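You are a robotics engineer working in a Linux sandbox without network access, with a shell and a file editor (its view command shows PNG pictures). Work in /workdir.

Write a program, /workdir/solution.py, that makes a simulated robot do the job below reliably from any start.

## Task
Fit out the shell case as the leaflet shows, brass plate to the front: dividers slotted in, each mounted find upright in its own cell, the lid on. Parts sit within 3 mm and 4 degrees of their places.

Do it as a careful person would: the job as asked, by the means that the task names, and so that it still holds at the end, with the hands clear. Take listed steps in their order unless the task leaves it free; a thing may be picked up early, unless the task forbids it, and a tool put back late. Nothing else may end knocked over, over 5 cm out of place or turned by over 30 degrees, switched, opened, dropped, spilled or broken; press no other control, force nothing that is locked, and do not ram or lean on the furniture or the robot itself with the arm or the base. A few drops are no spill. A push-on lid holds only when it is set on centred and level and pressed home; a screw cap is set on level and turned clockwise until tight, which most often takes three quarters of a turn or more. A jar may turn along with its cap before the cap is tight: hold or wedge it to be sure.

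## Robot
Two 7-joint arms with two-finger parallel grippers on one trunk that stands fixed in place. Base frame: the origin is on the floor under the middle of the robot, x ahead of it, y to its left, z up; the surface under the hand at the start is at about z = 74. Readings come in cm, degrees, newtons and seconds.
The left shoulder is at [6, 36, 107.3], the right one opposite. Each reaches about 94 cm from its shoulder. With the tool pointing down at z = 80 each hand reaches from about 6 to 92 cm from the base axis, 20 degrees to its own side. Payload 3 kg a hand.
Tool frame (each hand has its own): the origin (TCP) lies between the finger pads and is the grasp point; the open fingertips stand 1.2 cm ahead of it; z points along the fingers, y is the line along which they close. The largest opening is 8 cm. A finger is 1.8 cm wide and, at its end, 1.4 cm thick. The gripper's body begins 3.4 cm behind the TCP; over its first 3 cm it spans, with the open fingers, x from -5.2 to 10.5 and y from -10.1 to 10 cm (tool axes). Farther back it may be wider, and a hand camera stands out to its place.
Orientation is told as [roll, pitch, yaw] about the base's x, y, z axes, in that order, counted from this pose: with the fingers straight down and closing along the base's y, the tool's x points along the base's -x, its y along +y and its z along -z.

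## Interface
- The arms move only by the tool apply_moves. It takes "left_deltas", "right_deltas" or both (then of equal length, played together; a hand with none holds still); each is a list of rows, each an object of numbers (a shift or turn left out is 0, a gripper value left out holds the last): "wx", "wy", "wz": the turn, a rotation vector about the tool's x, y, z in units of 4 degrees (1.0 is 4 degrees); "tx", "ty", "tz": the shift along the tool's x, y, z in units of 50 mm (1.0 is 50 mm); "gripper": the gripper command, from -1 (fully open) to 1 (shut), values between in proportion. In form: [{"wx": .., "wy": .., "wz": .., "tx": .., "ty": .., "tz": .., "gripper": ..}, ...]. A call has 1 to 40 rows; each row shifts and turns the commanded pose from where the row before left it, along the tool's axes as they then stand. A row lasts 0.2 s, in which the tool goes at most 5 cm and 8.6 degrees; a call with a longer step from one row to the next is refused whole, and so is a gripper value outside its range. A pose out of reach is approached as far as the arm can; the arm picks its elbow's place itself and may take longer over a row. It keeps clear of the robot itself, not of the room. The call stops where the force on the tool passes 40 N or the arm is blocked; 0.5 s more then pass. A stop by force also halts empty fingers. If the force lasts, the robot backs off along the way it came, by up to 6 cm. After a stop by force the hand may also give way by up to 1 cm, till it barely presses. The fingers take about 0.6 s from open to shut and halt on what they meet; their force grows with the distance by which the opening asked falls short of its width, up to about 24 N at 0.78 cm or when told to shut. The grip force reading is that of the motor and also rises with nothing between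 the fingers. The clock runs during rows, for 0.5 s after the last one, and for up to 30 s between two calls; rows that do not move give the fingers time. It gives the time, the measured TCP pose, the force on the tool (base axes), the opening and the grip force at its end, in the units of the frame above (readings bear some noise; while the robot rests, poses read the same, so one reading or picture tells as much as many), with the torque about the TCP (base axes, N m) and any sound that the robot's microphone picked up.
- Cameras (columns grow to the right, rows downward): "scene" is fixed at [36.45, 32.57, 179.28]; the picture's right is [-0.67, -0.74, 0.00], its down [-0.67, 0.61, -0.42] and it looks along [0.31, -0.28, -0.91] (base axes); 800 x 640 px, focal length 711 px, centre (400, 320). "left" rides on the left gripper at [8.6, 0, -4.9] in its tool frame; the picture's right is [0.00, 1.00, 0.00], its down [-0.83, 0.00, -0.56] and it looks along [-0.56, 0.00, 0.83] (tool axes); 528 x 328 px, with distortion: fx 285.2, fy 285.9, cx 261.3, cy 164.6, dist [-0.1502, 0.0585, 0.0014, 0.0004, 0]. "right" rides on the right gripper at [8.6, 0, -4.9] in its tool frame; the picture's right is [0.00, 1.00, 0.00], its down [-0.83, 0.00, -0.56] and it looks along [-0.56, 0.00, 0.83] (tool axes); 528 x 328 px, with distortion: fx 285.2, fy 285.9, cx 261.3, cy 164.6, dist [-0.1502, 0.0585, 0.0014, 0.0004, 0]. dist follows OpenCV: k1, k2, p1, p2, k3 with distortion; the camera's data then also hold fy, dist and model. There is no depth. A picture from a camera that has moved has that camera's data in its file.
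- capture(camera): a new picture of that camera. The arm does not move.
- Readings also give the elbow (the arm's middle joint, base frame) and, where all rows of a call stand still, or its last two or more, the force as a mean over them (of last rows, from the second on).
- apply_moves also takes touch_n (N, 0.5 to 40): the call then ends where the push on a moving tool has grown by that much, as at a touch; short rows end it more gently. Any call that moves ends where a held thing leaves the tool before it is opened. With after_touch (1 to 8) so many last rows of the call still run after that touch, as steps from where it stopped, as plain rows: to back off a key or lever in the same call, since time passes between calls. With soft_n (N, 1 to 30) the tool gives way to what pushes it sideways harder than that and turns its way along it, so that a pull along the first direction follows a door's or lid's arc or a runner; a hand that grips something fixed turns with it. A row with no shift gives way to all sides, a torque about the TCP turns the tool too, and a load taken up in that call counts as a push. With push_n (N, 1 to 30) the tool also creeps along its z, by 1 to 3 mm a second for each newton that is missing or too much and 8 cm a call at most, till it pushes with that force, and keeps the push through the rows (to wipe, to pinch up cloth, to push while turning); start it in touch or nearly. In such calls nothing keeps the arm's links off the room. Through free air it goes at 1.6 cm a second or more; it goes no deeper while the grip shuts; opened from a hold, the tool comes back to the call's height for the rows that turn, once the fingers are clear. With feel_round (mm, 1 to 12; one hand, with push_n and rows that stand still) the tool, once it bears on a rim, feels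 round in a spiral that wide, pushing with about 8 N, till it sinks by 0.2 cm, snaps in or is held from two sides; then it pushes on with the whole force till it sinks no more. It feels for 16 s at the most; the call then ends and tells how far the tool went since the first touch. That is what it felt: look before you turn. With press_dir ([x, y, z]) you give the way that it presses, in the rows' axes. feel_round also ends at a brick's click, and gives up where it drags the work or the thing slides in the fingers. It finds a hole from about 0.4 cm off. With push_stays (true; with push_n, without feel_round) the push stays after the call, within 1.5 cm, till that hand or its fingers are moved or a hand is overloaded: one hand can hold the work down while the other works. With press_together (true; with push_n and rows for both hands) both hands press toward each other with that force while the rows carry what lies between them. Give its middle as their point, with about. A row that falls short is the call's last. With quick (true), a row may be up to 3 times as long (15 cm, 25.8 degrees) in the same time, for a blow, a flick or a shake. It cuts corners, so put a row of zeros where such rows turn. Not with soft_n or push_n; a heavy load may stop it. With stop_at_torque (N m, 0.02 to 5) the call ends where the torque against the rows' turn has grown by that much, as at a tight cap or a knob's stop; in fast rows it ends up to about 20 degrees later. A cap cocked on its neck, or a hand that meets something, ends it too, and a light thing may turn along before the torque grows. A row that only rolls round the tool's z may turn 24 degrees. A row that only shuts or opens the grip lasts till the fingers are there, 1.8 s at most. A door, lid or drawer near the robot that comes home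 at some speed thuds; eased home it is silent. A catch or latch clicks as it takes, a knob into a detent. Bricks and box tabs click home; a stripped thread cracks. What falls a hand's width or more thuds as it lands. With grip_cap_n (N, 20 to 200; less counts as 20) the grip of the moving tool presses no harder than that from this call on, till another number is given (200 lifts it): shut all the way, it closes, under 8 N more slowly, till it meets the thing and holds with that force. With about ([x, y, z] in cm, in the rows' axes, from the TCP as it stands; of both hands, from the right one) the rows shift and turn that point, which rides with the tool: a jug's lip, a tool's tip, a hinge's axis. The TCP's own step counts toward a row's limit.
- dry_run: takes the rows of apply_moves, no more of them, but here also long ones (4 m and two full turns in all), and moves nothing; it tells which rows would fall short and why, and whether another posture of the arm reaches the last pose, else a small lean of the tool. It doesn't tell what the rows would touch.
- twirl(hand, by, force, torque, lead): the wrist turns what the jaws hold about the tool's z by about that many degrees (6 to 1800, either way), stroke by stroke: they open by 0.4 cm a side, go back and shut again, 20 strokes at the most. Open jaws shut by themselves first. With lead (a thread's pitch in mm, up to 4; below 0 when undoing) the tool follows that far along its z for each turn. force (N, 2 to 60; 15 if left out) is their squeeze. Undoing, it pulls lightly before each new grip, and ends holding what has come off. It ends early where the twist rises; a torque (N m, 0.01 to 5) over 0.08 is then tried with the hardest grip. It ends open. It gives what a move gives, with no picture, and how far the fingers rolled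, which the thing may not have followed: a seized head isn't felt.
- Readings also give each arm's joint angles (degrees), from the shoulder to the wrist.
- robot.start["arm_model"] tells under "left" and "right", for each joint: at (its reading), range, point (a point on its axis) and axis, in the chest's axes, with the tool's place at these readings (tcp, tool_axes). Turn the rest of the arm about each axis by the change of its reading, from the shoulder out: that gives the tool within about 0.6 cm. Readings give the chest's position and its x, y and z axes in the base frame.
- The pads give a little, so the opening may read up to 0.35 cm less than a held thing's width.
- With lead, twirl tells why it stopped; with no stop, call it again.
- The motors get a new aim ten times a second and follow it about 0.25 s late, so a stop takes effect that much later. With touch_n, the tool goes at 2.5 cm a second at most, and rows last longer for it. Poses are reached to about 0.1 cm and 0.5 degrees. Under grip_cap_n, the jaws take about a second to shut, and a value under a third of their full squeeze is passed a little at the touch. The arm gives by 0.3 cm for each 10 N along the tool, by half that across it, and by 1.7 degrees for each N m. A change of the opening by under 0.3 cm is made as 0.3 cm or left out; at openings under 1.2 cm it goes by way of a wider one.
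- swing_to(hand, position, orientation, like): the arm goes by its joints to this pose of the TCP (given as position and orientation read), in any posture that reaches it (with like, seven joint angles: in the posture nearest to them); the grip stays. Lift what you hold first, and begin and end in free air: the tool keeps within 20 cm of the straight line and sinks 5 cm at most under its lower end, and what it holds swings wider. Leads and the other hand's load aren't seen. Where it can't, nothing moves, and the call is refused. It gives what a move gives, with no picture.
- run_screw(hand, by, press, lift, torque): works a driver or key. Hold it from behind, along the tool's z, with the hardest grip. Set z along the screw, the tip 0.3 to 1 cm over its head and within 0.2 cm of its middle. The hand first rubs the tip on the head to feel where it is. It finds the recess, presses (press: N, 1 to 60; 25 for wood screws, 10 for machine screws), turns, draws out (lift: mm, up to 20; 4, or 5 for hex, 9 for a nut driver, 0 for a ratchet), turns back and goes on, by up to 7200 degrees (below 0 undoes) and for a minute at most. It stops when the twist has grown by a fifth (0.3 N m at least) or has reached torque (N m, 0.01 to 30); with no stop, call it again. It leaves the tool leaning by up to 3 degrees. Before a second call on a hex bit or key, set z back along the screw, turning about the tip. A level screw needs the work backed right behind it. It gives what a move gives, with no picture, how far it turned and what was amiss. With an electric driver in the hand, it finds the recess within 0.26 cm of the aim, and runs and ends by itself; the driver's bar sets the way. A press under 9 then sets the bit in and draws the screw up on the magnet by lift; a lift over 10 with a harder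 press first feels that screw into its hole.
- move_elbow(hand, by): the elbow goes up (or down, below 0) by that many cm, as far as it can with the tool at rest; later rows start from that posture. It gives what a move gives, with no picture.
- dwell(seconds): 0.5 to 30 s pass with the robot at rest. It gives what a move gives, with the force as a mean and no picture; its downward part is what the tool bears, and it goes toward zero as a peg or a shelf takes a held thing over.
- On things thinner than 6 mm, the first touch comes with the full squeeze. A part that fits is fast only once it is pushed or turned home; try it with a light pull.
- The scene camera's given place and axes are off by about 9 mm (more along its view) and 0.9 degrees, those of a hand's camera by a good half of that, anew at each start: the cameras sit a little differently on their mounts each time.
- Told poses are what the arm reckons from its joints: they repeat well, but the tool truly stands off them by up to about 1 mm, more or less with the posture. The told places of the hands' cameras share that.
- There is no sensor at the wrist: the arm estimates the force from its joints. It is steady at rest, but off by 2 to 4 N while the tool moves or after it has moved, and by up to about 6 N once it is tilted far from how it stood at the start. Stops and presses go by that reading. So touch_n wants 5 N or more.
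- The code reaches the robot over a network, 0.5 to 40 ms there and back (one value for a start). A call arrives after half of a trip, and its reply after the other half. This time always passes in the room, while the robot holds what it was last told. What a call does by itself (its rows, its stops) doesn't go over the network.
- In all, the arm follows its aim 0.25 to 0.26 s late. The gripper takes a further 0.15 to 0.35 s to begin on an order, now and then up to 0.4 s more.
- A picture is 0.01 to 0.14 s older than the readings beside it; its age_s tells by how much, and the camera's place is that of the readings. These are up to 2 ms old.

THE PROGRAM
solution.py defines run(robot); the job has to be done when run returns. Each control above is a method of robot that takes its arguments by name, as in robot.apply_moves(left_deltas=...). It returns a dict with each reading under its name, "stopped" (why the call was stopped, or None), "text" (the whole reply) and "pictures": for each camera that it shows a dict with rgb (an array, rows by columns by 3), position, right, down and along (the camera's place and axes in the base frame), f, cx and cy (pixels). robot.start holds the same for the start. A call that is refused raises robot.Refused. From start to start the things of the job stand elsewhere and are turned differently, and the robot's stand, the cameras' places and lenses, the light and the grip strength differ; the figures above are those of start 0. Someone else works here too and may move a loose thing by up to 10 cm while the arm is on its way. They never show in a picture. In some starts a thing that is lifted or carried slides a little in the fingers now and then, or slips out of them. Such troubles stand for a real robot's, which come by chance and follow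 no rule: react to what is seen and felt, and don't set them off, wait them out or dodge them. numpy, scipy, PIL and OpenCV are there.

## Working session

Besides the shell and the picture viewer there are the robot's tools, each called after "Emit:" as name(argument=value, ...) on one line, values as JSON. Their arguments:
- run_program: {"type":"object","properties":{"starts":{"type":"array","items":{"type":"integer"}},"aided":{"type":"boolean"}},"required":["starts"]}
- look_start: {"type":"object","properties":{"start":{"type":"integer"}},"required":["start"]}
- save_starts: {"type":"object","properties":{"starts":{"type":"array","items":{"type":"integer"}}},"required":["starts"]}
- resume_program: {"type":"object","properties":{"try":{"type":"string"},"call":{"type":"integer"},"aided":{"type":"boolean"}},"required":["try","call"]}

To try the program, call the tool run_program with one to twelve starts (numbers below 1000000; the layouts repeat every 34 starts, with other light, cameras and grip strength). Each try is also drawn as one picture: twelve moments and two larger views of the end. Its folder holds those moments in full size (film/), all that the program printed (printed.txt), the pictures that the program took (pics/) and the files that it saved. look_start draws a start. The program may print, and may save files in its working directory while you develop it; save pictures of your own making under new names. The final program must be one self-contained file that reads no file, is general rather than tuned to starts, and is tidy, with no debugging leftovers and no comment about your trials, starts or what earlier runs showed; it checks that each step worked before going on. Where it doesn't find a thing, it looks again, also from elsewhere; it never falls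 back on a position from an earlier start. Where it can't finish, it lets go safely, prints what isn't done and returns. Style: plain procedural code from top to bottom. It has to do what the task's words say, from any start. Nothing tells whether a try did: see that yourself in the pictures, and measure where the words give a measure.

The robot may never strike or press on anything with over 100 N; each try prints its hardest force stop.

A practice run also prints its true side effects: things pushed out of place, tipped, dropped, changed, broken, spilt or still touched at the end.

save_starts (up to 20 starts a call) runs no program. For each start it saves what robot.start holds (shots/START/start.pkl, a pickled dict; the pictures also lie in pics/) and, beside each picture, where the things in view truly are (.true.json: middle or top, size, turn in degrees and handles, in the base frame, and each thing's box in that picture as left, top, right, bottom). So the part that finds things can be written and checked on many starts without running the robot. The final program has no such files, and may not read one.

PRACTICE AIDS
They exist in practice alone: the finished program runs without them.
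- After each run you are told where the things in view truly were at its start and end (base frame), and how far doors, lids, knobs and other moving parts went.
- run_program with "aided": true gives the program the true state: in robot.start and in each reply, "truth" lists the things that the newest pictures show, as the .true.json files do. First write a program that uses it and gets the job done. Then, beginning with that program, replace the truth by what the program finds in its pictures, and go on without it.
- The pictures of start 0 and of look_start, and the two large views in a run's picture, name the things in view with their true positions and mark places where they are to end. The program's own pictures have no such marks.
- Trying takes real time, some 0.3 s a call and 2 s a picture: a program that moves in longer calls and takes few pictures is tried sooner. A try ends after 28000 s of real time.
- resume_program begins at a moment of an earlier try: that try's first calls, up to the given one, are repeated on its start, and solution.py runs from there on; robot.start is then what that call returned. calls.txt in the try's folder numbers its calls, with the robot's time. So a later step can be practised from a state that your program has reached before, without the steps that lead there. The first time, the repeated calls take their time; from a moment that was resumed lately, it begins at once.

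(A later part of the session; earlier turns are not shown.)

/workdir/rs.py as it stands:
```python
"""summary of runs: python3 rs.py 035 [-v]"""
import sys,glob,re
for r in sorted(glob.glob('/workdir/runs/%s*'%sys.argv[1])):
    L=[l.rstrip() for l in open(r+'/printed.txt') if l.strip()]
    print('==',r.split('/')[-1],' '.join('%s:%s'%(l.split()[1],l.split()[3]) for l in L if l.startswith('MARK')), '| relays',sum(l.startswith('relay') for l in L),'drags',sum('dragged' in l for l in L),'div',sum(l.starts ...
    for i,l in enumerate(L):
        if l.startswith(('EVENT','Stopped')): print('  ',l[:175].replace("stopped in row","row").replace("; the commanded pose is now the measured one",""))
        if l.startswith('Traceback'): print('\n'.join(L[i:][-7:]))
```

Emit:
run_program(starts=[46,49,41], aided=true)

```text
start 46: the program ran to its end; ended at 707 s after 474 calls; force stops 0; side effects: none; picture: runs/050_start46/film.png
truly, at the start (base frame, cm): long divider middle [86.1, 34.6, 76.1], turned -92.0 degrees; short divider middle [87.6, -23.5, 76.1], turned -90.0 degrees; long divider middle [90.9, 34.4, 76.1], turned -92.0 degrees; short divider middle [92.4, -23.5, 76.1], turned -90.0 degrees; mounted pink scallop middle [73.3, -31.3, 75.8], turned -90.0 degrees; mounted green sea glass middle [63.2, -16.4, 75.6], turned 96.0 degrees; mounted white sand dollar middle [82.1, -21.4, 75.7], turned -54.0 degrees; mounted brown cockle middle [63.9, -37.6, 75.6], turned -87.0 degrees; mounted orange starfish middle [82.2, -13.2, 75.8], turned -140.0 degrees; mounted purple scallop middle [61.4, -26.5, 75.8], turned 0.0 degrees; mounted blue sea glass middle [80.8, -31.3, 75.6], turned -67.0 degrees; mounted beige whelk middle [75.4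, -12.4, 76.1], turned -79.0 degrees; mounted yellow cockle middle [69.2, -21.6, 75.9], turned -4.0 degrees; glazed case lid middle [71.1, 35.2, 76.5], turned -92.0 degrees; shell case middle [78.8, 4.5, 76.3], turned -90.0 degrees
truly, at the end (base frame, cm): long divider middle [78.1, 4.7, 76.5], turned -90.0 degrees; short divider middle [75.0, 8.2, 76.5], turned -180.0 degrees; long divider middle [71.9, 4.6, 76.5], turned -90.0 degrees; short divider middle [75.1, 1.2, 76.5], turned -180.0 degrees; mounted pink scallop middle [64.6, -31.3, 75.8], turned -90.0 degrees; mounted green sea glass middle [54.5, -16.4, 75.6], turned 96.0 degrees; mounted white sand dollar middle [73.4, -21.5, 75.7], turned -55.0 degrees; mounted brown cockle middle [59.2, -38.9, 75.1], turned 5.0 degrees; mounted orange starfish middle [73.5, -13.3, 75.8], turned -141.0 degrees; mounted purple scallop middle [52.6, -26.5, 75.8], turned 0.0 degrees; mounted blue sea glass middle [72.1, -31.3, 75.6], turned -67.0 degrees; mounted beige whelk middle [66.7, -12.4, 76.1], turned -80.0 degrees; mounted yellow cockle middle [60.5, -21.6, 75.9], turned -5.0 degrees; glazed case lid middle [75.1, 4.7, 79.7], turned -90.0 degrees; case lid board middle [69.7, 35.3, 74.8], turned -93.0 degrees; mounted shell board middle [69.0, -23.5, 74.8], turned -90.0 degrees

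start 49: the program ran to its end; ended at 685 s after 480 calls; force stops 0; side effects: none; picture: runs/050_start49/film.png
truly, at the start (base frame, cm): long divider middle [81.7, 44.7, 76.1], turned -89.0 degrees; short divider middle [82.6, -13.5, 76.1], turned -90.0 degrees; long divider middle [86.5, 44.8, 76.1], turned -89.0 degrees; short divider middle [87.4, -13.5, 76.1], turned -90.0 degrees; mounted pink scallop middle [64.0, -22.7, 75.8], turned -159.0 degrees; mounted green sea glass middle [57.3, -4.5, 75.6], turned 175.0 degrees; mounted white sand dollar middle [76.6, -14.5, 75.7], turned 1.0 degrees; mounted brown cockle middle [56.7, -19.8, 75.9], turned 94.0 degrees; mounted orange starfish middle [75.8, -5.7, 75.8], turned -113.0 degrees; mounted purple scallop middle [60.8, -13.5, 75.8], turned -44.0 degrees; mounted blue sea glass middle [71.2, -22.7, 75.6], turned 106.0 degrees; mounted beige whelk middle [68.3, -5.7, 76.1], turned -44.0 degrees; mounted yellow cockle middle [68.3, -13.5, 75.9], turned -113.0 degrees; glazed case lid middle [66.7, 44.6, 76.5], turned -89.0 degrees; shell case middle [73.8, 14.5, 76.3], turned -90.0 degrees; mounted shell board middle [72.8, -13.5, 74.8], turned -90.0 degrees
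truly, at the end (base frame, cm): long divider middle [73.4, 14.4, 76.5], turned -91.0 degrees; short divider middle [70.3, 17.9, 76.5], turned 179.0 degrees; long divider middle [67.2, 14.4, 76.5], turned 89.0 degrees; short divider middle [70.3, 10.9, 76.5], turned -1.0 degrees; mounted pink scallop middle [58.8, -22.7, 75.8], turned -159.0 degrees; mounted green sea glass middle [52.0, -4.4, 75.6], turned 174.0 degrees; mounted white sand dollar middle [71.3, -14.4, 75.7], turned 1.0 degrees; mounted brown cockle middle [51.4, -19.8, 75.9], turned 94.0 degrees; mounted orange starfish middle [70.5, -5.6, 75.8], turned -113.0 degrees; mounted purple scallop middle [55.5, -13.4, 75.8], turned -44.0 degrees; mounted blue sea glass middle [65.9, -22.6, 75.6], turned 106.0 degrees; mounted beige whelk middle [63.0, -5.6, 76.1], turned -44.0 degrees; mounted yellow cockle middle [63.0, -13.4, 75.9], turned -113.0 degrees; glazed case lid middle [70.3, 14.3, 79.7], turned -91.0 degrees; case lid board middle [69.9, 44.6, 74.8], turned -90.0 degrees; mounted shell board middle [67.5, -13.4, 74.8], turned -90.0 degrees

start 41: the program ran to its end; ended at 722 s after 519 calls; force stops 0; side effects: none; picture: runs/050_start41/film.png
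truly, at the start (base frame, cm): long divider middle [81.0, 34.0, 76.1], turned -90.0 degrees; short divider middle [81.0, -23.9, 76.1], turned -94.0 degrees; long divider middle [85.8, 34.0, 76.1], turned -90.0 degrees; short divider middle [85.7, -24.2, 76.1], turned -94.0 degrees; mounted pink scallop middle [66.2, -30.8, 75.8], turned -94.0 degrees; mounted green sea glass middle [59.1, -11.1, 75.6], turned 178.0 degrees; mounted white sand dollar middle [74.2, -23.5, 75.7], turned -94.0 degrees; mounted brown cockle middle [56.3, -33.6, 75.9], turned -173.0 degrees; mounted orange starfish middle [74.6, -15.7, 75.8], turned -117.0 degrees; mounted purple scallop middle [56.6, -22.7, 75.8], turned 98.0 degrees; mounted blue sea glass middle [76.0, -32.1, 75.6], turned -124.0 degrees; mounted beige whelk middle [68.1, -11.6, 76.1], turned -95.0 degrees; mounted yellow cockle middle [66.7, -23.0, 75.9], turned -117.0 degrees; glazed case lid middle [66.6, 30.8, 76.5], turned -86.0 degrees; mounted shell board middle [71.2, -23.3, 74.8], turned -94.0 degrees; shell case middle [73.8, 4.5, 76.3], turned -90.0 degrees
truly, at the end (base frame, cm): long divider middle [73.0, 4.6, 76.5], turned -90.0 degrees; short divider middle [70.0, 8.1, 76.5], turned -180.0 degrees; long divider middle [66.8, 4.6, 76.5], turned -90.0 degrees; short divider middle [70.0, 1.1, 76.5], turned 180.0 degrees; mounted pink scallop middle [64.8, -30.7, 75.8], turned -94.0 degrees; mounted green sea glass middle [57.8, -11.0, 75.6], turned 178.0 degrees; mounted white sand dollar middle [72.8, -23.4, 75.7], turned -94.0 degrees; mounted brown cockle middle [54.9, -33.5, 75.9], turned -173.0 degrees; mounted orange starfish middle [73.3, -15.6, 75.8], turned -117.0 degrees; mounted purple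 scallop middle [55.2, -22.6, 75.8], turned 98.0 degrees; mounted blue sea glass middle [74.7, -32.1, 75.6], turned -124.0 degrees; mounted beige whelk middle [66.8, -11.5, 76.1], turned -95.0 degrees; mounted yellow cockle middle [65.3, -22.9, 75.9], turned -117.0 degrees; glazed case lid middle [69.9, 4.6, 79.7], turned -90.0 degrees; case lid board middle [69.9, 33.9, 74.8], turned -90.0 degrees; mounted shell board middle [69.8, -23.2, 74.8], turned -94.0 degrees
```

```bash
cd /workdir && python3 rs.py 050; cat src/k_main.py src/j_lid.py
```

```text
== 050_start41 looked:36 drawn:77 slotted:473 shut:518 end:519 | relays 0 drags 0 div 4 gauges 8 lid 2
== 050_start46 looked:36 drawn:78 slotted:430 shut:473 end:474 | relays 0 drags 0 div 4 gauges 7 lid 3
== 050_start49 looked:36 drawn:78 slotted:432 shut:479 end:480 | relays 0 drags 0 div 4 gauges 7 lid 2


# ---------------------------------------------------------------- the job

def look_round():
    """Finds the case, the boards, the lid and the finds, and calibrates both hand cameras."""
    for hand in SIDE:
        park(hand)
    frames = spot_frames(look("scene"))
    world["case"] = frames.get("case", flat_pose((*WORK_MIDDLE, TABLE)))
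    world["lid"] = frames.get("lid")
    match_arms({hand: calibrate(hand) for hand in SIDE})
    for hand in SIDE:
        survey(hand)
    if len(world["stock"]) < len(DIVIDER_LENGTH):
        raise Trouble("the dividers are not where their boards are")
    if world["lid"] is None:
        world["lid"] = seek("the lid", "left", beside_case("left"), lid_in)


def draw_work_near():
    distance = min(world["case"][0, 3] - CASE_WORKS_AT, MOST_PULL)
    if distance > 1:
        slide_case(-distance)
    for kind in DIVIDER_LENGTH:
        draw_board_near(kind)


def put_case_back():
    if world["drawn"]["case"] > MAY_STAY + 0.3:
        slide_case(world["drawn"]["case"] - MAY_STAY + 0.2)


def put_work_back():
    put_case_back()
    for hand in [*SIDE] * 3:
        if world["drawn"][hand] > MAY_STAY / 2:
            slide_board(hand, world["drawn"][hand])


def check_finds():
    for name in FINDS:
        if not true_up_find(nearer_hand(cell_pose(name)[:3, 3]), name):
            world["placed"].remove(name)
            place_find(name)


def do_job():
    look_round(); mark("looked")
    tidy_finds(); mark("tidied")
    draw_work_near(); mark("drawn")
    for slot in SLOTS:
        slot_divider(slot)
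    mark("slotted")
    place_finds(); mark("placed")
    put_case_back()
    check_finds(); mark("checked")
    put_lid_on(); mark("shut")


def let_go():
    """Sets down whatever a hand still holds, and clears both hands away."""
    if world["holding"] is not None:
        with suppress(Slipped):
            put_back(world["holding"])
    for hand in SIDE:
        rise(hand, CLEAR + 4)
    for hand in SIDE:
        park(hand)


def undone():
    return ([f"a {slot[0]} divider" for slot in SLOTS if slot not in world["slotted"]]
            + [f"the {name}" for name in FINDS if name not in world["placed"]] + ["the lid"] * (not world["shut"]))


def run(robot):
    cameras = ("scene", *SIDE)
    world.update(robot=robot, reply=robot.start, holding=None, boards={}, stock={}, finds={},
                 taken={kind: 0 for kind in DIVIDER_LENGTH}, loose={kind: [] for kind in DIVIDER_LENGTH},
                 slotted=[], placed=[], shut=False, drawn={"case": 0.0, "left": 0.0, "right": 0.0},
                 mount={camera: np.zeros(6) for camera in cameras}, skew={camera: np.eye(4) for camera in cameras},
                 gains={camera: np.ones(3, np.float32) for camera in cameras})
    world["aim"] = {hand: tool_now(hand) for hand in SIDE}
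    for stage in (do_job, put_work_back):
        try:
            stage()
        except (Trouble, robot.Refused) as trouble:
            print(f"Stopped: {trouble}. Not fitted: {', '.join(undone()) or 'nothing'}.")
        let_go()


# ---------------------------------------------------------------- the lid

def lid_seat(turn=0):
    return world["case"] @ flat_pose((0, 0, CASE_HEIGHT - LID_LIP), turn)


def ways_onto_case(pose):
    """Hands, grips and turns that take the lid to the case, the best first; the camera looks down from a corner."""
    ways = []
    for hand, yaw, turn in product(SIDE, (48, -48, 132, -132), (0, 180)):
        hold = tool_pose(UP * KNOB_GRIP, yaw, KNOB_LEAN)
        pick, place = pose @ hold, lid_seat(turn) @ hold
        spare = min(spare_reach(hand, pick), spare_reach(hand, place))
        if spare > 0.7:
            yaws = [tool_angles(hand, each)[1] for each in (pick, place)]
            ways.append((abs(yaws[0] - yaws[1]) + abs(yaws[1]) / 5 - 30 * min(spare, 4), hand, hold, turn))
    return sorted(ways, key=lambda way: way[0])


def take_lid(hand, pose, hold):
    """Grips the lid's knob and lifts it; tells whether it is in the hand."""
    set_gap(hand, 4)
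    travel(hand, pose @ pose_of(UP * 4.5) @ hold)
    view = look(hand)
    seen, share, _ = fit_outline([view], pose, lid_outline, (0.1, 0.1, 0.5, 0.3, 0.3, 0.05), (12, 6, 3, 2))
    print("   hover", view["n"], ps(inverse(pose) @ seen), round(share, 2), _); pt("glazed")
    if share < 0.5 or apart(seen, pose)[0] > 0.7:
        return False
    if move(hand, seen @ pose_of(UP * 2.5) @ hold, seen @ hold, step=0.5, touch_n=TOUCH):
        settle(hand, seen @ hold)
        gap = set_gap(hand, 0); st(hand, "gripped")
        if 1.4 < gap < 2.1:
            rise(hand, LID_CARRY, step=0.5)
            return True
        set_gap(hand, 4)
    rise(hand, CLEAR)
    return False


def lid_in_hand(view, hold):
    """The pose of the held lid, which may have slid down in the fingers."""
    expected = view["tool"] @ inverse(hold)
    fits = [fit_outline([view], shifted(expected, -slid * UP), lid_outline, (1, 1, 2, 0.3, 0.3, 0.3), widths)
            for slid, widths in product((0, -0.5, 0.5, 1), ((6, 3, 2), (24, 12, 6, 3, 2)))]
    held, share, _ = max(fits, key=lambda fit: fit[1] - apart(fit[0], expected)[0] / 5)
    print("   held", view["n"], ps(hold @ inverse(view["tool"]) @ held), round(share, 2), _); pt("glazed")
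    return held if share > 0.5 else expected


def line_up_lid(hand, turn, hold):
    """Holds the lid just over the case and measures both through its glass.

    Gives the tool's pose on the lid, or None if the case is not where it was.
    """
    travel(hand, at_height(lid_seat(turn) @ hold, LID_CARRY), LID_CARRY, step=2)
    hold = inverse(lid_in_hand(look(hand), hold)) @ tool_now(hand)
    move(hand, shifted(lid_seat(turn), UP * (LID_LIP + 0.7)) @ hold, step=0.4, touch_n=TOUCH)
    view = look(hand)
    held = lid_in_hand(view, hold)
    view["screens"] = frame_boxes(held, LID_FRAME, LID_TOP)
    return inverse(held) @ view["tool"] if check_case(view, grid_outline) else None


def lower_lid(hand, turn, hold):
    """Presses the held lid down into the case, circling where it catches on the rim; tells whether it went home."""
    seat = lid_seat(turn) @ hold
    above = shifted(seat, UP * (LID_LIP + 0.2))
    move(hand, above, step=0.3, touch_n=TOUCH)
    settle(hand, above, 0.035)
    for radius in (0, 0.1, 0.2):
        if radius:
            pressing = at_height(seat, tool_now(hand)[2, 3] - 0.15)
            move(hand, *[shifted(pressing, radius * turned(UP * 30 * k)[:, 0]) for k in range(13)], pressing, touch_n=JAM)
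        ok = creep(hand, shifted(seat, -0.3 * UP), 0.2)
        st(hand, "lid down %s %s" % (radius, ps(inverse(lid_seat(turn)) @ tool_now(hand) @ inverse(hold))))
        if (tool_now(hand) - seat)[2, 3] < 0.22:
            return True
    return False


def seat_lid(hand, turn, hold):
    """Puts the held lid on; if the case has moved, the lid goes back and the case is sought anew."""
    for _ in range(3):
        hold = line_up_lid(hand, turn, hold)
        if hold is None:
            put_back(hand)
            see_case(hand)
            return
        if lower_lid(hand, turn, hold):
            break
    set_gap(hand, 4)
    rise(hand, CLEAR + 2)
    world["lid"] = lid_seat()


def put_lid_on():
    for attempt in range(8):
        world["lid"] = seek("the lid", nearer_hand(world["lid"][:3, 3]), world["lid"][:3, 3], lid_in, 28)
        off = inverse(lid_seat()) @ world["lid"]; print("lid at", ps(off))
        if np.all(np.abs(off[:3, 3]) < (0.5, 0.5, 0.2)) and tilt_of(off) < 0.7 and abs(wrapped(yaw_of(off), 180)) < 2:
            world["shut"] = True
            return
        ways = ways_onto_case(world["lid"])
        if not ways:
            raise Trouble("the lid is out of reach")
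        _, hand, hold, turn = ways[attempt // 2 % len(ways)]
        try:
            if take_lid(hand, world["lid"], hold):
                seat_lid(hand, turn, hold)
        except Slipped:
            world["lid"] = at_height(tool_now(hand) @ inverse(hold), TABLE)
    raise Trouble("the lid is not on")
```

```bash
cd /workdir && cat src/i_finds.py
```

```text
# ---------------------------------------------------------------- the finds

def cell_pose(name):
    row, column = divmod(FINDS.index(name), 3)
    return nudged(world["case"], (0, 0, 0, (1 - row) * CELL_PITCH[0], (1 - column) * CELL_PITCH[1], CASE_FLOOR))


def nearest_board(point):
    return min(world["boards"].values(), key=lambda board: beyond_edge(board, BOARD_HALF, point))


def off_board(pose):
    return beyond_edge(nearest_board(pose[:3, 3]), BOARD_HALF, pose[:3, 3])


def resting(pose):
    """How a find lies at this place: on a board, on the table, or leaning on a board's edge."""
    point, board = pose[:3, 3], nearest_board(pose[:3, 3])
    over = off_board(pose)
    if beyond_edge(world["case"], CASE_INSIDE, point) < 0:
        return flat_pose((*point[:2], TABLE + CASE_FLOOR), yaw_of(pose))
    if over < 0 or over > MOUNT_RADIUS:
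        return flat_pose((*point[:2], TABLE + BOARD_THICK * (over < 0)), yaw_of(pose))
    downhill = unit(np.array([beyond_edge(board, BOARD_HALF, point + 0.01 * axis) - over for axis in np.eye(3)]))
    slope = np.arctan(BOARD_THICK / (over + 0.95 * MOUNT_RADIUS))
    return pose_of((*point[:2], TABLE + MOUNT_RADIUS * np.sin(slope)),
                   turned(np.degrees(slope) * np.cross(UP, downhill)) @ turned(UP * yaw_of(pose)))


def measure_find(view, name, pose):
    """A find's pose from a view from above, if it is there."""
    for _ in range(2):
        pose = fit_outline([view], resting(pose), round_outline(name), (0, 0, 0, 1, 1, 0), (12, 8, 6))[0]
        pose, share = fit_find(view, name, pose, find_outline(name))
    print("   measure", name, view["n"], ps(pose), round(share, 2), "off %.1f" % off_board(pose))
    return resting(pose) if share > 0.55 else None


def locate_find(name):
    """Looks at a loose find from above, seeking it first if need be; notes its neighbours too."""
    for _ in range(4):
        if name not in world["finds"]:
            world["finds"][name] = seek(f"the {name}", "right", beside_case("right"),
                                        lambda view: note_finds(view).get(name))
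        rough = world["finds"].pop(name)
        view = look_from_above(nearer_hand(rough[:3, 3]), rough[:3, 3])
        if name in note_finds(view) and apart(world["finds"][name], rough)[0] < 1.5:
            pose = measure_find(view, name, world["finds"].pop(name))
            if pose is not None:
                world["finds"][name] = pose
                return pose
    raise Trouble(f"the {name} cannot be made out")


def find_hold(yaw):
    return tool_pose(UP * FIND_GRIP, yaw)


def ways_into_cell(name, pose):
    """Hands and grips that take a find from a pose straight to its cell, each with its merit."""
    turns = range(0, 360, 72) if name in FIVEFOLD else (0,)
    ways = []
    for hand, turn, yaw in product(SIDE, turns, CELL_YAWS):
        twist = SCALLOP_TWIST * ("scallop" in name and wrapped(yaw, 180) > 0)
        start = nudged(pose, (0, 0, turn - twist, 0, 0, 0))
        pick, place = start @ find_hold(yaw), cell_pose(name) @ find_hold(yaw)
        if min(spare_reach(hand, pick), spare_reach(hand, place)) > 0.7:
            swing = abs(tool_angles(hand, pick)[1] - tool_angles(hand, place)[1])
            ways.append((min(room_round(pick, FIND_GAP, name), 0.8) - swing / 1000 - 0.2 * (twist > 0), hand, start, find_hold(yaw)))
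    return sorted(ways, key=lambda way: -way[0])


def ease_into_cell(name, pose):
    """The merit of the best way from a pose to the find's cell; below 0 if there is none."""
    ways = ways_into_cell(name, pose) if tilt_of(pose) < 1 and abs(off_board(pose)) > 0.5 else []
    return ways[0][0] if ways else -1.0


def way_to_free_spot(name, pose):
    """A hand, a grip and a clear spot on a board from which a find can go on to its cell."""
    grips = [(min(room_round(pose @ find_hold(yaw), FIND_GAP, name), 0.8), hand, find_hold(yaw))
             for hand in SIDE for yaw in range(0, 360, 10) if spare_reach(hand, pose @ find_hold(yaw)) > 0.7]
    if not grips:
        raise Trouble(f"the {name} is out of reach")
    _, hand, hold = max(grips, key=lambda grip: grip[0] + 0.02 * (grip[1] == nearer_hand(pose[:3, 3])))
    placers = [each for each in SIDE if any(spare_reach(each, cell_pose(name) @ find_hold(yaw)) > 0.7 for yaw in CELL_YAWS)]
    others = np.array([other[:3, 3] for each, other in world["finds"].items() if each != name] + [(0, 0, 0)])
    board = nearest_board(pose[:3, 3])
    spots = []
    for point in plane_points(nudged(board, (0, 0, 0, -5, 0, BOARD_THICK)), (9.5, 10.5), 0.5).reshape(-1, 3):
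        free = min(np.linalg.norm((others - point)[:, :2], axis=1).min(), beyond_edge(world["case"], CASE_HALF, point) + 1.3)
        onward = any(spare_reach(each, tool_pose(point + UP * FIND_GRIP, bearing(each, point))) > 1.5 for each in placers)
        spots.append((min(free, 6.6) + 2 * (onward and free > 4.8) - 0.01 * np.linalg.norm(point - pose[:3, 3]), point))
    for _, point in sorted(spots, key=lambda spot: -spot[0])[:200]:
        goals = [flat_pose(point, yaw_of(pose) + turn) for turn in sorted(range(-180, 180, 15), key=abs)]
        goals = [goal for goal in goals if spare_reach(hand, goal @ hold) > 0.7 and room_round(goal @ hold, FIND_GAP, name) > 0.35]
        if goals:
            return hand, hold, max(goals, key=lambda goal: min(ease_into_cell(name, goal), 0.5))
    raise Trouble(f"there is no room to set the {name} down")


def take_find(hand, name, pose, hold):
    """Grips a find and lifts it; gives the tool's pose on it, or None if it was not where it had been."""
    set_gap(hand, FIND_GAP)
    hover = pose @ pose_of(UP * 3.0) @ hold
    travel(hand, hover)
    view = look(hand)
    seen, share, _ = fit_outline([view], pose, mount_outline, (0, 0, 0, 0.3, 0.3, 0), (14, 8, 4, 3))
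    print("   hover", view["n"], ps(inverse(pose) @ seen), round(share, 2))
    if share < 0.35 or apart(seen, pose)[0] > 0.5:
        return None
    if not move(hand, seen @ pose_of(UP * 2.5) @ hold, seen @ hold, step=0.5, touch_n=TOUCH):
        st(hand, "touched")
        rise(hand, CLEAR)
        return None
    settle(hand, seen @ hold)
    gap = set_gap(hand, 0)
    st(hand, "gripped")
    if not 3.4 < gap < 4.3:
        set_gap(hand, FIND_GAP)
        rise(hand, CLEAR)
        return None
    grip = inverse(tool_now(hand)) @ seen
    grip[1, 3] = 0
    rise(hand, FIND_CARRY)
    return inverse(grip)


def set_find_down(hand, hold, spots):
    """Sets the held find on the first of the spots where nothing lies under it."""
    for spot in spots:
        rise(hand, FIND_CARRY)
        travel(hand, at_height(spot @ hold, FIND_CARRY), FIND_CARRY, step=3)
        move(hand, shifted(spot @ hold, -0.2 * UP), step=0.3, touch_n=TOUCH)
        st(hand, "set down")
        if (tool_now(hand) - spot @ hold)[2, 3] < 0.7:
            break
    set_gap(hand, FIND_GAP)
    rise(hand, CLEAR)
    return spot


def lower_into_cell(hand, name, hold):
    """Lets the held find down as far as the fingers fit into its cell, and lets it go."""
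    hover_over_case(hand, lambda: cell_pose(name) @ hold, FIND_CARRY, lambda tool: []); pt(name)
    tips = TIPS_IN_MIDDLE if name == FINDS[4] else TIPS_AT_WALL
    goal = at_height(cell_pose(name) @ hold, TABLE + CASE_FLOOR + tips + FINGERTIP)
    above = at_height(goal, TABLE + CASE_HEIGHT + FINGERTIP + 0.2)
    move(hand, above, step=0.5, touch_n=TOUCH)
    settle(hand, above)
    ok = creep(hand, goal, step=0.4)
    settle(hand, goal, 0.04, 2)
    print("   in cell", ok, ps(hold @ inverse(goal) @ tool_now(hand) @ inverse(hold)), reading(hand, "wrist_force"), reading(hand, "finger_gap"))
    set_gap(hand, max(reading(hand, "finger_gap") + 0.2, 3.86))
    print("   opened", ps(hold @ inverse(goal) @ tool_now(hand) @ inverse(hold)), reading(hand, "wrist_force"), reading(hand, "finger_gap"))
    rise(hand, FIND_CARRY, step=0.4)


def find_in_cell(view, name):
    """A find's pose in its cell, if the view shows it there; its mount is lost in the shade."""
    cell = cell_pose(name)
    points = plane_points(shifted(cell, UP * RIM_HEIGHT), (3.8, 4.2), 0.06)
    colours = top_view(view, points)[0]
    likeness = (np.log(colours.max(-1) + 4) if name in PALE else
                -10 * np.linalg.norm(tints(colours) - FIND_LOOKS[name][:3], axis=-1))

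    def rim(x, y):
        beyond = beyond_rim(name, x + 1j * y)
        return [evenly(np.abs(beyond + 0.2) < 0.17) - evenly(np.abs(beyond - 0.12) < 0.09)]

    scores, _ = pattern_scores(likeness, 0.06, 2.3, rim, range(0, 360, 6))
    scores[beyond_edge(cell, (1.2, 1.6), points) > 0] = -np.inf
    pose = flat_pose((*points.reshape(-1, 3)[scores.argmax(), :2], cell[2, 3]), yaw_of(cell))
    pose, share = fit_find(view, name, pose, shell_outline(name))
    print("   CELL", name, view.get("n"), ps(inverse(cell) @ pose), "score %.2f share %.2f" % (scores.max(), share))
    return flat_pose((*pose[:2, 3], cell[2, 3]), yaw_of(pose)) if share > 0.5 else None


def see_in_cell(hand, name):
    """The pose of a find in its cell, or None if it does not show there."""
    view = look_from_above(hand, cell_pose(name)[:3, 3])
    if not check_case(view):
        see_case(hand)
        view = look_from_above(hand, cell_pose(name)[:3, 3])
    pose = find_in_cell(view, name); pt(name)
    return pose


def slide_fingers(hand, goal):
    """Brings pressing fingers to the goal's place and yaw, at the height that they press at."""
    for gain in (1.0, 0.7, 0.7, 0.7):
        now = tool_now(hand)
        shift, turn = (goal - now)[:3, 3] * (1, 1, 0), wrapped(tool_angles(hand, goal)[1] - tool_angles(hand, now)[1])
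        if np.linalg.norm(shift) < 0.03 and abs(turn) < 0.3:
            return
        aim = shifted(world["aim"][hand], gain * shift) @ flat_pose((0, 0, 0), -gain * turn)
        if not move(hand, aim, step=0.06, rest=2, touch_n=JAM):
            return


def room_in_cell(name, spot):
    """How far the shut fingertips at a spot may move before they come too near a side of the find's cell."""
    corners = list(product((-FINGER_HALF, FINGER_HALF), (-FINGER_THICK, FINGER_THICK), (0,)))
    return -beyond_edge(cell_pose(name), CELL_HALF, carried(spot, corners)).max() - 0.12


def spots_beside_whelk(pose):
    """The tall whelk would tip under the fingers, so they bear on its mount; gives merits and spots."""
    return [(y / 10, pose @ flat_pose((side * BESIDE_WHELK, y, 0))) for side in (-1, 1) for y in (1.2, 0.8, 0.4)]


def spots_behind(name, pose, shift):
    """Spots behind the top of a find from which the fingers drive it along a shift, with their merits."""
    spots = []
    for angle, less in product(range(-60, 61, 6), np.arange(0, 0.9, 0.1)):
        way = turned(UP * angle) @ unit(shift) @ pose[:3, :3]
        back = FINGER_HALF + 0.7 - 0.3 * way[0] * (name.split()[-1] in HINGE) - less
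        spots.append((np.cos(np.radians(angle)) - 2 * less, pose @ flat_pose(-back * way, heading(way))))
    return spots


def press_on_find(name, spot):
    """Presses the shut fingertips on a find at a spot; gives the hand and whether they bear on it."""
    pose_over = [spot @ tool_pose(UP * (CASE_DEPTH + FINGERTIP + 0.3), yaw) for yaw in (0, 180)]
    hand, over = max(product(SIDE, pose_over), key=lambda way: spare_reach(*way))
    travel(hand, shifted(over, UP))
    set_gap(hand, 0.1)
    move(hand, over, step=0.3, touch_n=TOUCH)
    settle(hand, over)
    floor = spot[2, 3] + FINGERTIP
    if creep(hand, at_height(over, floor + SHELL_TOP), 0.5):
        move(hand, at_height(world["aim"][hand], floor + MOUNT_HEIGHT - 0.5), step=0.1, touch_n=TOUCH)
    print("   press", hand, ps(inverse(cell_pose(name)) @ spot), "tips %.2f" % (tool_now(hand)[2, 3] - floor))
    bears = tool_now(hand)[2, 3] - floor < (MOUNT_HEIGHT + 0.3 if "whelk" in name else SHELL_TOP - 0.1)
    if bears:
        move(hand, shifted(world["aim"][hand], -0.3 * UP), step=0.15)
    return hand, bears


def push_find(name, pose, shift):
    """Slides a find in its cell; gives the hand that did it."""
    def merit(entry):
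        value, spot = entry
        return value + 20 * min(room_in_cell(name, spot), 0) + 2 * min(room_in_cell(name, shifted(spot, shift)), 0)

    _, spot = max(spots_beside_whelk(pose) if "whelk" in name else spots_behind(name, pose, shift), key=merit)
    shift = shift + unit(shift) * min(room_in_cell(name, shifted(spot, shift)), 0)
    hand, bears = press_on_find(name, spot)
    if bears:
        slide_fingers(hand, shifted(tool_now(hand), shift))
    return hand


def twist_find(name, pose, turn):
    """Turns a find while sliding it in circles, which frees it from the felt's hold; gives the hand."""
    spots = spots_beside_whelk(pose) if "whelk" in name else [(0, pose)]
    _, spot = max(spots, key=lambda entry: entry[0] + room_in_cell(name, entry[1]))
    radius, count = np.clip(room_in_cell(name, spot), 0.1, 0.4), 12 * int(np.ceil(abs(turn) / 4))
    hand, bears = press_on_find(name, spot)
    aim, pressed = (inverse(pose) @ each for each in (world["aim"][hand], tool_now(hand)))
    way = [pose @ flat_pose(turned(UP * 30 * k)[:, 0] * radius * min(k / 3, (count - k) / 3, 1), turn * k / count) @ aim
           for k in range(1, count + 1)]
    if bears and move(hand, *way, rest=2, touch_n=JAM):
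        slide_fingers(hand, pose @ flat_pose((0, 0, 0), turn) @ pressed)
    return hand


def find_error(name, pose):
    """The shift and the turn that would take a find to its place."""
    turn = yaw_of(inverse(pose) @ cell_pose(name))
    return (cell_pose(name) - pose)[:3, 3], wrapped(turn, 72 if name in FIVEFOLD else 360)


def true_up_find(hand, name):
    """Pushes and twists a find in its cell till it sits right; False if it is not in its cell.

    What the find lags behind the fingers is added the next time.
    """
    shift_lag, turn_lag = -0.08, 0.0
    pose = see_in_cell(hand, name)
    for attempt in range(16):
        if pose is None:
            return False
        shift, turn = find_error(name, pose)
        most_off, most_turn = np.add(FIND_OFF, np.multiply(FIND_OFF_LATER, min(attempt / 6, 1)))
        if np.linalg.norm(shift) < most_off and abs(turn) < most_turn:
            return True
        twisting = abs(turn) >= most_turn and np.linalg.norm(shift) < 0.4
        if twisting:
            hand = twist_find(name, pose, np.clip(turn + np.sign(turn) * turn_lag, -30, 30))
        else:
            hand = push_find(name, pose, shift + unit(shift) * shift_lag)
        print("   preload", (world["aim"][hand] - tool_now(hand))[:3, 3], reading(hand, "wrist_force"))
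        move(hand, shifted(world["aim"][hand], 0.8 * UP), step=0.15)
        pose = see_in_cell(hand, name)
        if pose is not None: print("RES", name, "twist" if twisting else "push", "lag %.2f %.1f wanted" % (shift_lag, turn_lag), shift[:2], "%.1f left" % turn, find_error(name, pose)[0][:2], "%.1f" % find_error(name, pose)[1])
        if pose is not None and twisting:
            turn_lag = np.clip(turn_lag + find_error(name, pose)[1] * np.sign(turn), 0, 6)
        elif pose is not None:
            shift_lag = np.clip(shift_lag + find_error(name, pose)[0] @ unit(shift), -0.12, 0.35)
    print(f"The {name} may sit a little off its place.")
    return pose is not None


def relay_find(name, pose):
    hand, hold, goal = way_to_free_spot(name, pose)
    print("relay", name, hand, ps(goal))
    try:
        hold = take_find(hand, name, pose, hold)
        if hold is not None:
            world["finds"][name] = set_find_down(hand, hold, [goal, pose])
    except Slipped:
        world["finds"][name] = resting(pose_of(tool_now(hand)[:3, 3]))


def tidy_finds():
    """Sets the finds that hang over a board's edge, or lie off it, flat on the board."""
    for name in FINDS:
        for _ in range(3):
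            if name in world["finds"] and off_board(world["finds"][name]) < -1.2:
                break
            pose = locate_find(name)
            if off_board(pose) < -0.7:
                break
            relay_find(name, pose)


def place_find(name, may_wait=False):
    """Puts a find into its cell; one that has to be set down and gripped anew may wait for more room."""
    for _ in range(8):
        pose = locate_find(name)
        if ease_into_cell(name, pose) < (0.3 if may_wait else 0.1):
            if may_wait:
                return
            relay_find(name, pose)
            continue
        merit, hand, start, hold = ways_into_cell(name, pose)[0]
        print("place", name, hand, "merit %.2f" % merit, "yaw %.0f" % yaw_of(hold @ pose_of((0, 0, 0), TOOL_DOWN)))
        try:
            hold = take_find(hand, name, start, hold)
            if hold is None:
                continue
            lower_into_cell(hand, name, hold)
        except Slipped:
            rise(hand, CLEAR)
        left_at = resting(pose_of(tool_now(hand)[:3, 3]))
        if apart(left_at, cell_pose(name))[0] < 6 and true_up_find(hand, name):
            del world["finds"][name]
            world["placed"].append(name)
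            return
        world["finds"][name] = left_at
    raise Trouble(f"the {name} is not in its cell")


def place_finds():
    for may_wait, name in product((True, True, False), FINDS):
        if name not in world["placed"]:
            place_find(name, may_wait)
```

```bash
cd /workdir && grep -n 'print(\|st(\|pt(\|ps(\|mark(\|dbg\|view\["n"\]\|\.get("n")\|"looks"\|ok = ' src/[b-g]_*.py | grep -v '[a-z_]\(st\|pt\|ps\)(' | cut -c1-220; echo; grep -n '[^a-z_]\(st\|pt\|ps\)(' src/[b-g]_*.py | cut -c1-60; sed -n 1,36p src/g_looks.py; sed -n 59,149p src/g_looks.py
```

```text
src/c_motion.py:69:            dbg_slip(hand)
src/c_motion.py:125:            if world["reply"]["stopped"]: print("EVENT swing", hand, world["reply"]["stopped"])
src/c_motion.py:127:            print("EVENT refused", hand, ps(tool_now(hand)), refusal)
src/f_survey.py:102:            view.setdefault("dbg", []).append((name, pose, share, score, 0)); view["looks"] = looks, points
src/f_survey.py:202:    print("   bar", ps(guess), ps(middle), "share %.2f grey %.2f other %.2f" % (share, grey, other))
src/f_survey.py:214:    print("   slot %.2f" % score, "best %.2f" % max([fit[0] for fit in fits], default=0))
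src/g_looks.py:67:    print("   check_case", view["n"], ps(inverse(world["case"]) @ pose), round(share, 2))
src/g_looks.py:127:        print("calibrate", hand, round(share, 2), world["mount"][hand], ps(world["case"]))
src/g_looks.py:172:        if fits: print("   board", view["n"], ps(guesses[0]), ps(pose), [float(round(fit[1], 2)) for fit in fits])
src/g_looks.py:247:        st(hand, "shoved")
src/g_looks.py:266:        print("case slid", ps(world["case"]), world["drawn"])
src/g_looks.py:284:    print("board slid", hand, ps(before), ps(world["boards"][hand]), world["drawn"])

src/c_motion.py:127:            print("EVENT refused", hand,
src/f_survey.py:202:    print("   bar", ps(guess), ps(middle
src/g_looks.py:67:    print("   check_case", view["n"], ps(i
src/g_looks.py:127:        print("calibrate", hand, round(sh
src/g_looks.py:172:        if fits: print("   board", view["
src/g_looks.py:247:        st(hand, "shoved")
src/g_looks.py:266:        print("case slid", ps(world["case
src/g_looks.py:284:    print("board slid", hand, ps(before),

# ---------------------------------------------------------------- looking for things

def look_from(hand, pose):
    """A view from a pose, with empty fingers opened out of its way."""
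    travel(hand, pose)
    if world["holding"] != hand and reading(hand, "finger_gap") < MAX_GAP - 0.3:
        set_gap(hand, MAX_GAP)
    return look(hand)


def look_from_afar(hand, point, distance, yaw=0.0, lean=12.0):
    """A view of a point, from as far over it as the arm reaches."""
    pose = looking_at(point, distance, yaw, lean)
    back = unit((SHOULDER[hand] - pose[:3, 3]) * (1, 1, 0))
    for _ in range(60):
        if spare_reach(hand, pose) > 1.5:
            break
        pose = shifted(pose, 0.7 * back)
    return look_from(hand, pose)


def look_from_above(hand, point):
    """A close view straight down on a point."""
    poses = [tool_pose((*point[:2], TABLE + 15), yaw, 22) @ pose_of(-CAMERA_PLACE) for yaw in range(-180, 180, 15)]
    yaw = tool_angles(hand, world["aim"][hand])[1]
    return look_from(hand, min(poses, key=lambda pose: abs(tool_angles(hand, pose)[1] - yaw)
                               + 1000 * max(0, 2 - spare_reach(hand, pose))))


def table_places(point):
    """Places from which all of the work area is seen, the nearest to a point first."""
    return sorted((np.array([x, y, TABLE]) for x in (60, 80) for y in (-48, -24, -1, 24, 48)),
                  key=lambda place: np.linalg.norm(place - point))


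def see_case(hand):
    world["case"] = seek("the case", hand, world["case"][:3, 3] + (-1, 0, 2), case_in, 28)


def check_case(view, outline=case_outline):
    """Brings the case's pose up to date from a close view; tells whether it is about where it was."""
    view["screens"] = view.get("screens", []) + seated_dividers()
    pose, share, _ = fit_outline([view], world["case"], outline, (0, 0, 0.2, 0.1, 0.1, 0), (10, 5, 3, 2))
    print("   check_case", view["n"], ps(inverse(world["case"]) @ pose), round(share, 2))
    if share < 0.5 or apart(pose, world["case"])[0] > 0.4:
        return False
    world["case"] = pose
    return True


def lid_resting(pose):
    """How the lid lies at this place, on whatever of the case and the boards is under it."""
    local = plane_points(np.eye(4), CASE_HALF, 0.5).reshape(-1, 3)
    points = carried(pose, local)
    supports = [(world["case"], CASE_HALF, CASE_HEIGHT - LID_LIP / 2)] + [(board, BOARD_HALF, BOARD_THICK) for board in world["boards"].values()]
    heights = np.max([(beyond_edge(support, half, points) < 0) * top for support, half, top in supports], 0)
    *slope, height = linprog((0, 0, 1), -(local + UP), -heights, bounds=(None, None)).x
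    return nudged(at_height(pose, TABLE + height), (*np.degrees(np.arctan((slope[1], -slope[0]))), 0, 0, 0, 0))


def lid_in(view, otherwise=None):
    """The lid's pose, if the view shows it well."""
    rough = spot_frames(view).get("lid")
    if rough is None:
        return otherwise
    fits = []
    for turn, height in product((0, 90), (BOARD_THICK, CASE_HEIGHT / 2, CASE_HEIGHT)):
        guess = spot_knob(view, rough @ flat_pose(UP * height, turn), 4)[0]
        if height > BOARD_THICK:
            guess = spot_knob(view, lid_resting(guess), 4)[0]
        free = 0.1 * tilt_of(guess)
        guess = fit_outline([view], guess, lid_outline, (free, free, 3, 0.3, 0.3, free / 5), (20, 12, 6))[0]
        fits.append(fit_outline([view], guess, lid_outline, (0.7 + free, 0.7 + free, 1, 0.3, 0.3, 0.3), (6, 3, 2)))
    pose, share, doubt = max(fits, key=lambda fit: fit[1] - apart(spot_knob(view, fit[0], 3)[0], fit[0])[0] / 3)
    return pose if share > 0.55 and doubt[3:].max() < 0.15 else otherwise


def slot_pose(slot):
    _, place, yaw = slot
    return world["case"] @ flat_pose((*place, CASE_FLOOR), yaw)


def divider_box(kind, pose):
    return (nudged(pose, (0, 0, 0, 0, 0, DIVIDER_HEIGHT / 2)),
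            np.array([DIVIDER_THICK, DIVIDER_LENGTH[kind], DIVIDER_HEIGHT]) / 2)


def seated_dividers():
    return [divider_box(slot[0], slot_pose(slot)) for slot in world["slotted"]]


def calibrate(hand):
    """Finds how the hand's camera truly sits and how it tints colours, from views of the empty case."""
    turn = -SIDE[hand] * 90
    for _ in range(3):
        rough = seek("the case", hand, world["case"][:3, 3], lambda view: spot_frames(view).get("case"))
        views = [look_from_afar(hand, rough[:3, 3] + (x, y, 2), distance, yaw, lean) for x, y, distance, yaw, lean in
                 ((-3, 0, 25, 0, 12), (1, 0, 21, 0, -18), (-5, 0, 16, turn / 3, 0),
                  (0, -turn / 30, 25, turn, 10), (0, 0, 21, turn * 1.4, -15))]
        spread = (0.6, 0.6, 0.6, 0.5, 0.5, 0.5)
        case = fit_outline(views[:1], rough, case_outline, ON_TABLE, (30, 20, 12, 6))[0]
        case = fit_outline(views, case, case_outline, ON_TABLE, (14, 8, 4), spread)[0]
        world["case"], share, _ = fit_outline(views, case, empty_case_outline, ON_TABLE, (2, 1.5), spread)
        print("calibrate", hand, round(share, 2), world["mount"][hand], ps(world["case"]))
        if share > 0.75:
            colours, seen = top_view(views[0], plane_points(shifted(world["case"], UP * CASE_FLOOR), (6, 7), 0.3))
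            gains = FELT / np.median(colours[seen], 0)
            world["gains"][hand] = np.float32(gains / gains.mean())
            return world["case"]
        world["mount"][hand] = np.zeros(6)
    raise Trouble("the case cannot be made out")


def match_arms(cases):
    """Makes both arms reckon alike, from where each of them has seen the case."""
    if np.less(apart(*cases.values()), (0.8, 1.2)).all():
        world["case"] = flat_pose(np.mean([case[:3, 3] for case in cases.values()], 0),
                                  np.mean([yaw_of(case) for case in cases.values()]))
        for hand, case in cases.items():
            world["skew"][hand] = world["case"] @ inverse(case)
            world["aim"][hand] = world["skew"][hand] @ world["aim"][hand]


def beside_case(hand):
    """The middle of the stretch of table on the hand's side of the case."""
    return world["case"][:3, 3] + (0, SIDE[hand] * (CASE_HALF[1] + BOARD_HALF[1] + 4), 0)
```

```bash
cd /workdir && sed -n 193,400p src/g_looks.py
```

```text
def holder_rows(kind):
    return [world["boards"][world["stock"][kind]] @ pose_of((ahead, 0, BOARD_THICK)) for ahead in HOLDERS_AHEAD]


def standing_dividers(but):
    """Boxes round the dividers in the case and in their holders, but for the next one of the kind named."""
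    return seated_dividers() + [divider_box(kind, row) for kind in world["stock"]
                                for row in holder_rows(kind)[world["taken"][kind] + (kind == but):]]


def obstacles(but=None):
    """Boxes round what stands on the table, but for the finds and the next divider of the kind named."""
    boxes = frame_boxes(world["case"], CASE_HALF[0] - CASE_INSIDE[0], CASE_HEIGHT) + standing_dividers(but)
    boxes += [(world["case"], (*CASE_HALF, CASE_FLOOR)), (world["lid"], (*CASE_HALF, LID_TOP)), (world["lid"], (0.9, 0.9, KNOB_TOP))]
    return boxes + [(row @ pose_of((0, side * HOLDERS_ASIDE, HOLDER_HALF[2])), HOLDER_HALF)
                    for kind in world["stock"] for row in holder_rows(kind) for side in (-1, 1)]


def grey_things():
    """Boxes round what has a divider's grey and a known place."""
    return standing_dividers(None) + [(cell_pose(name) @ pose_of((LABEL_AHEAD, 0, 0)), (*LABEL_HALF, 0)) for name in FINDS]


def room_round(tool, gap, but=None):
    """How far the open hand at this pose stays from the table's things, but for the one it takes."""
    points = carried(tool, hand_points(gap))
    bodies = [(np.linalg.norm((points - pose[:3, 3])[:, :2], axis=1) - 2.05, TABLE + 3.4)
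              for name, pose in world["finds"].items() if name != but]
    bodies += [(beyond_edge(pose, half[:2], points), pose[2, 3] + half[2]) for pose, half in obstacles(but)]
    over_boards = min(np.maximum(beyond_edge(board, BOARD_HALF, points), points[:, 2] - TABLE - BOARD_THICK).min()
                      for board in world["boards"].values())
    if over_boards < 0.1 or points[:, 2].min() < TABLE + 0.1:
        return -1.0
    return min(np.maximum(level, points[:, 2] - top).min() for level, top in bodies)


# ---------------------------------------------------------------- sliding things

def shove(hand, face, shift, gap=7.0):
    """Slides a thing along the x or y axis of a pose on its face, where the fingertips bear; tells how far."""
    way = face[:3, :3] @ unit(np.array(shift, float))
    back = 0.8 + (FINGER_HALF if shift[0] else gap / 2 + FINGER_THICK)
    for lean in np.arange(0, -25, -1.0):
        start = shifted(face @ tool_pose((0, 0, 0), 0, lean) @ pose_of((0, 0, -FINGERTIP)), -back * way)
        end = shifted(start, (np.linalg.norm(shift) + 0.8) * way)
        if min(spare_reach(hand, pose) for pose in (start, end)) > 0.7:
            break
    set_gap(hand, gap)
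    gone = 0.0
    if travel(hand, at_height(start, CLEAR - 2)) and move(hand, shifted(start, UP), step=0.5, touch_n=TOUCH):
        if not creep(hand, start, step=0.5):
            move(hand, shifted(world["aim"][hand], 0.1 * UP))
    if apart(tool_now(hand), start)[0] < 0.5:
        move(hand, shifted(world["aim"][hand], (end - start)[:3, 3]), step=SLIDE_STEP, touch_n=25)
        st(hand, "shoved")
        gone = max((tool_now(hand) - start)[:3, 3] @ way - 0.8, 0)
        move(hand, shifted(world["aim"][hand], -0.8 * way), step=0.4)
    rise(hand, CLEAR)
    return gone


def slide_case(distance):
    """Slides the case by its front wall: away from the robot, or toward it below 0."""
    hand = nearer_hand(world["case"][:3, 3])
    wall = CASE_HALF[0] if distance > 0 else CASE_INSIDE[0]
    for _ in range(3):
        see_case(hand)
        before = world["case"]
        face = nudged(before, (0, 0, 0, -wall, 0, CASE_HEIGHT - 1.5 - (distance > 0)))
        world["case"] = nudged(before, (0, 0, 0, np.sign(distance) * shove(hand, face, (distance, 0, 0)), 0, 0))
        see_case(hand)
        gone = (world["case"] - before)[0, 3]
        world["drawn"]["case"] -= gone
        print("case slid", ps(world["case"]), world["drawn"])
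        if abs(distance) - abs(gone) < 0.5:
            return
        distance -= gone


def slide_board(hand, distance):
    """Pulls a board nearer by its foremost divider, or pushes it back by its front edge."""
    survey(hand)
    before = world["boards"][hand]
    if distance < 0:
        row = next(holder_rows(kind)[world["taken"][kind]] for kind in world["stock"] if world["stock"][kind] == hand)
        gone = -shove(hand, row @ pose_of((DIVIDER_THICK / 2, 0, 1.3)), (distance, 0, 0), 5.0)
    else:
        gone = shove(hand, before @ pose_of((-BOARD_HALF[0], 0, 0.35)), (distance, 0, 0))
    world["boards"][hand] = nudged(before, (0, 0, 0, gone, 0, 0))
    survey(hand)
    world["drawn"][hand] += before[0, 3] - world["boards"][hand][0, 3]
    print("board slid", hand, ps(before), ps(world["boards"][hand]), world["drawn"])
```

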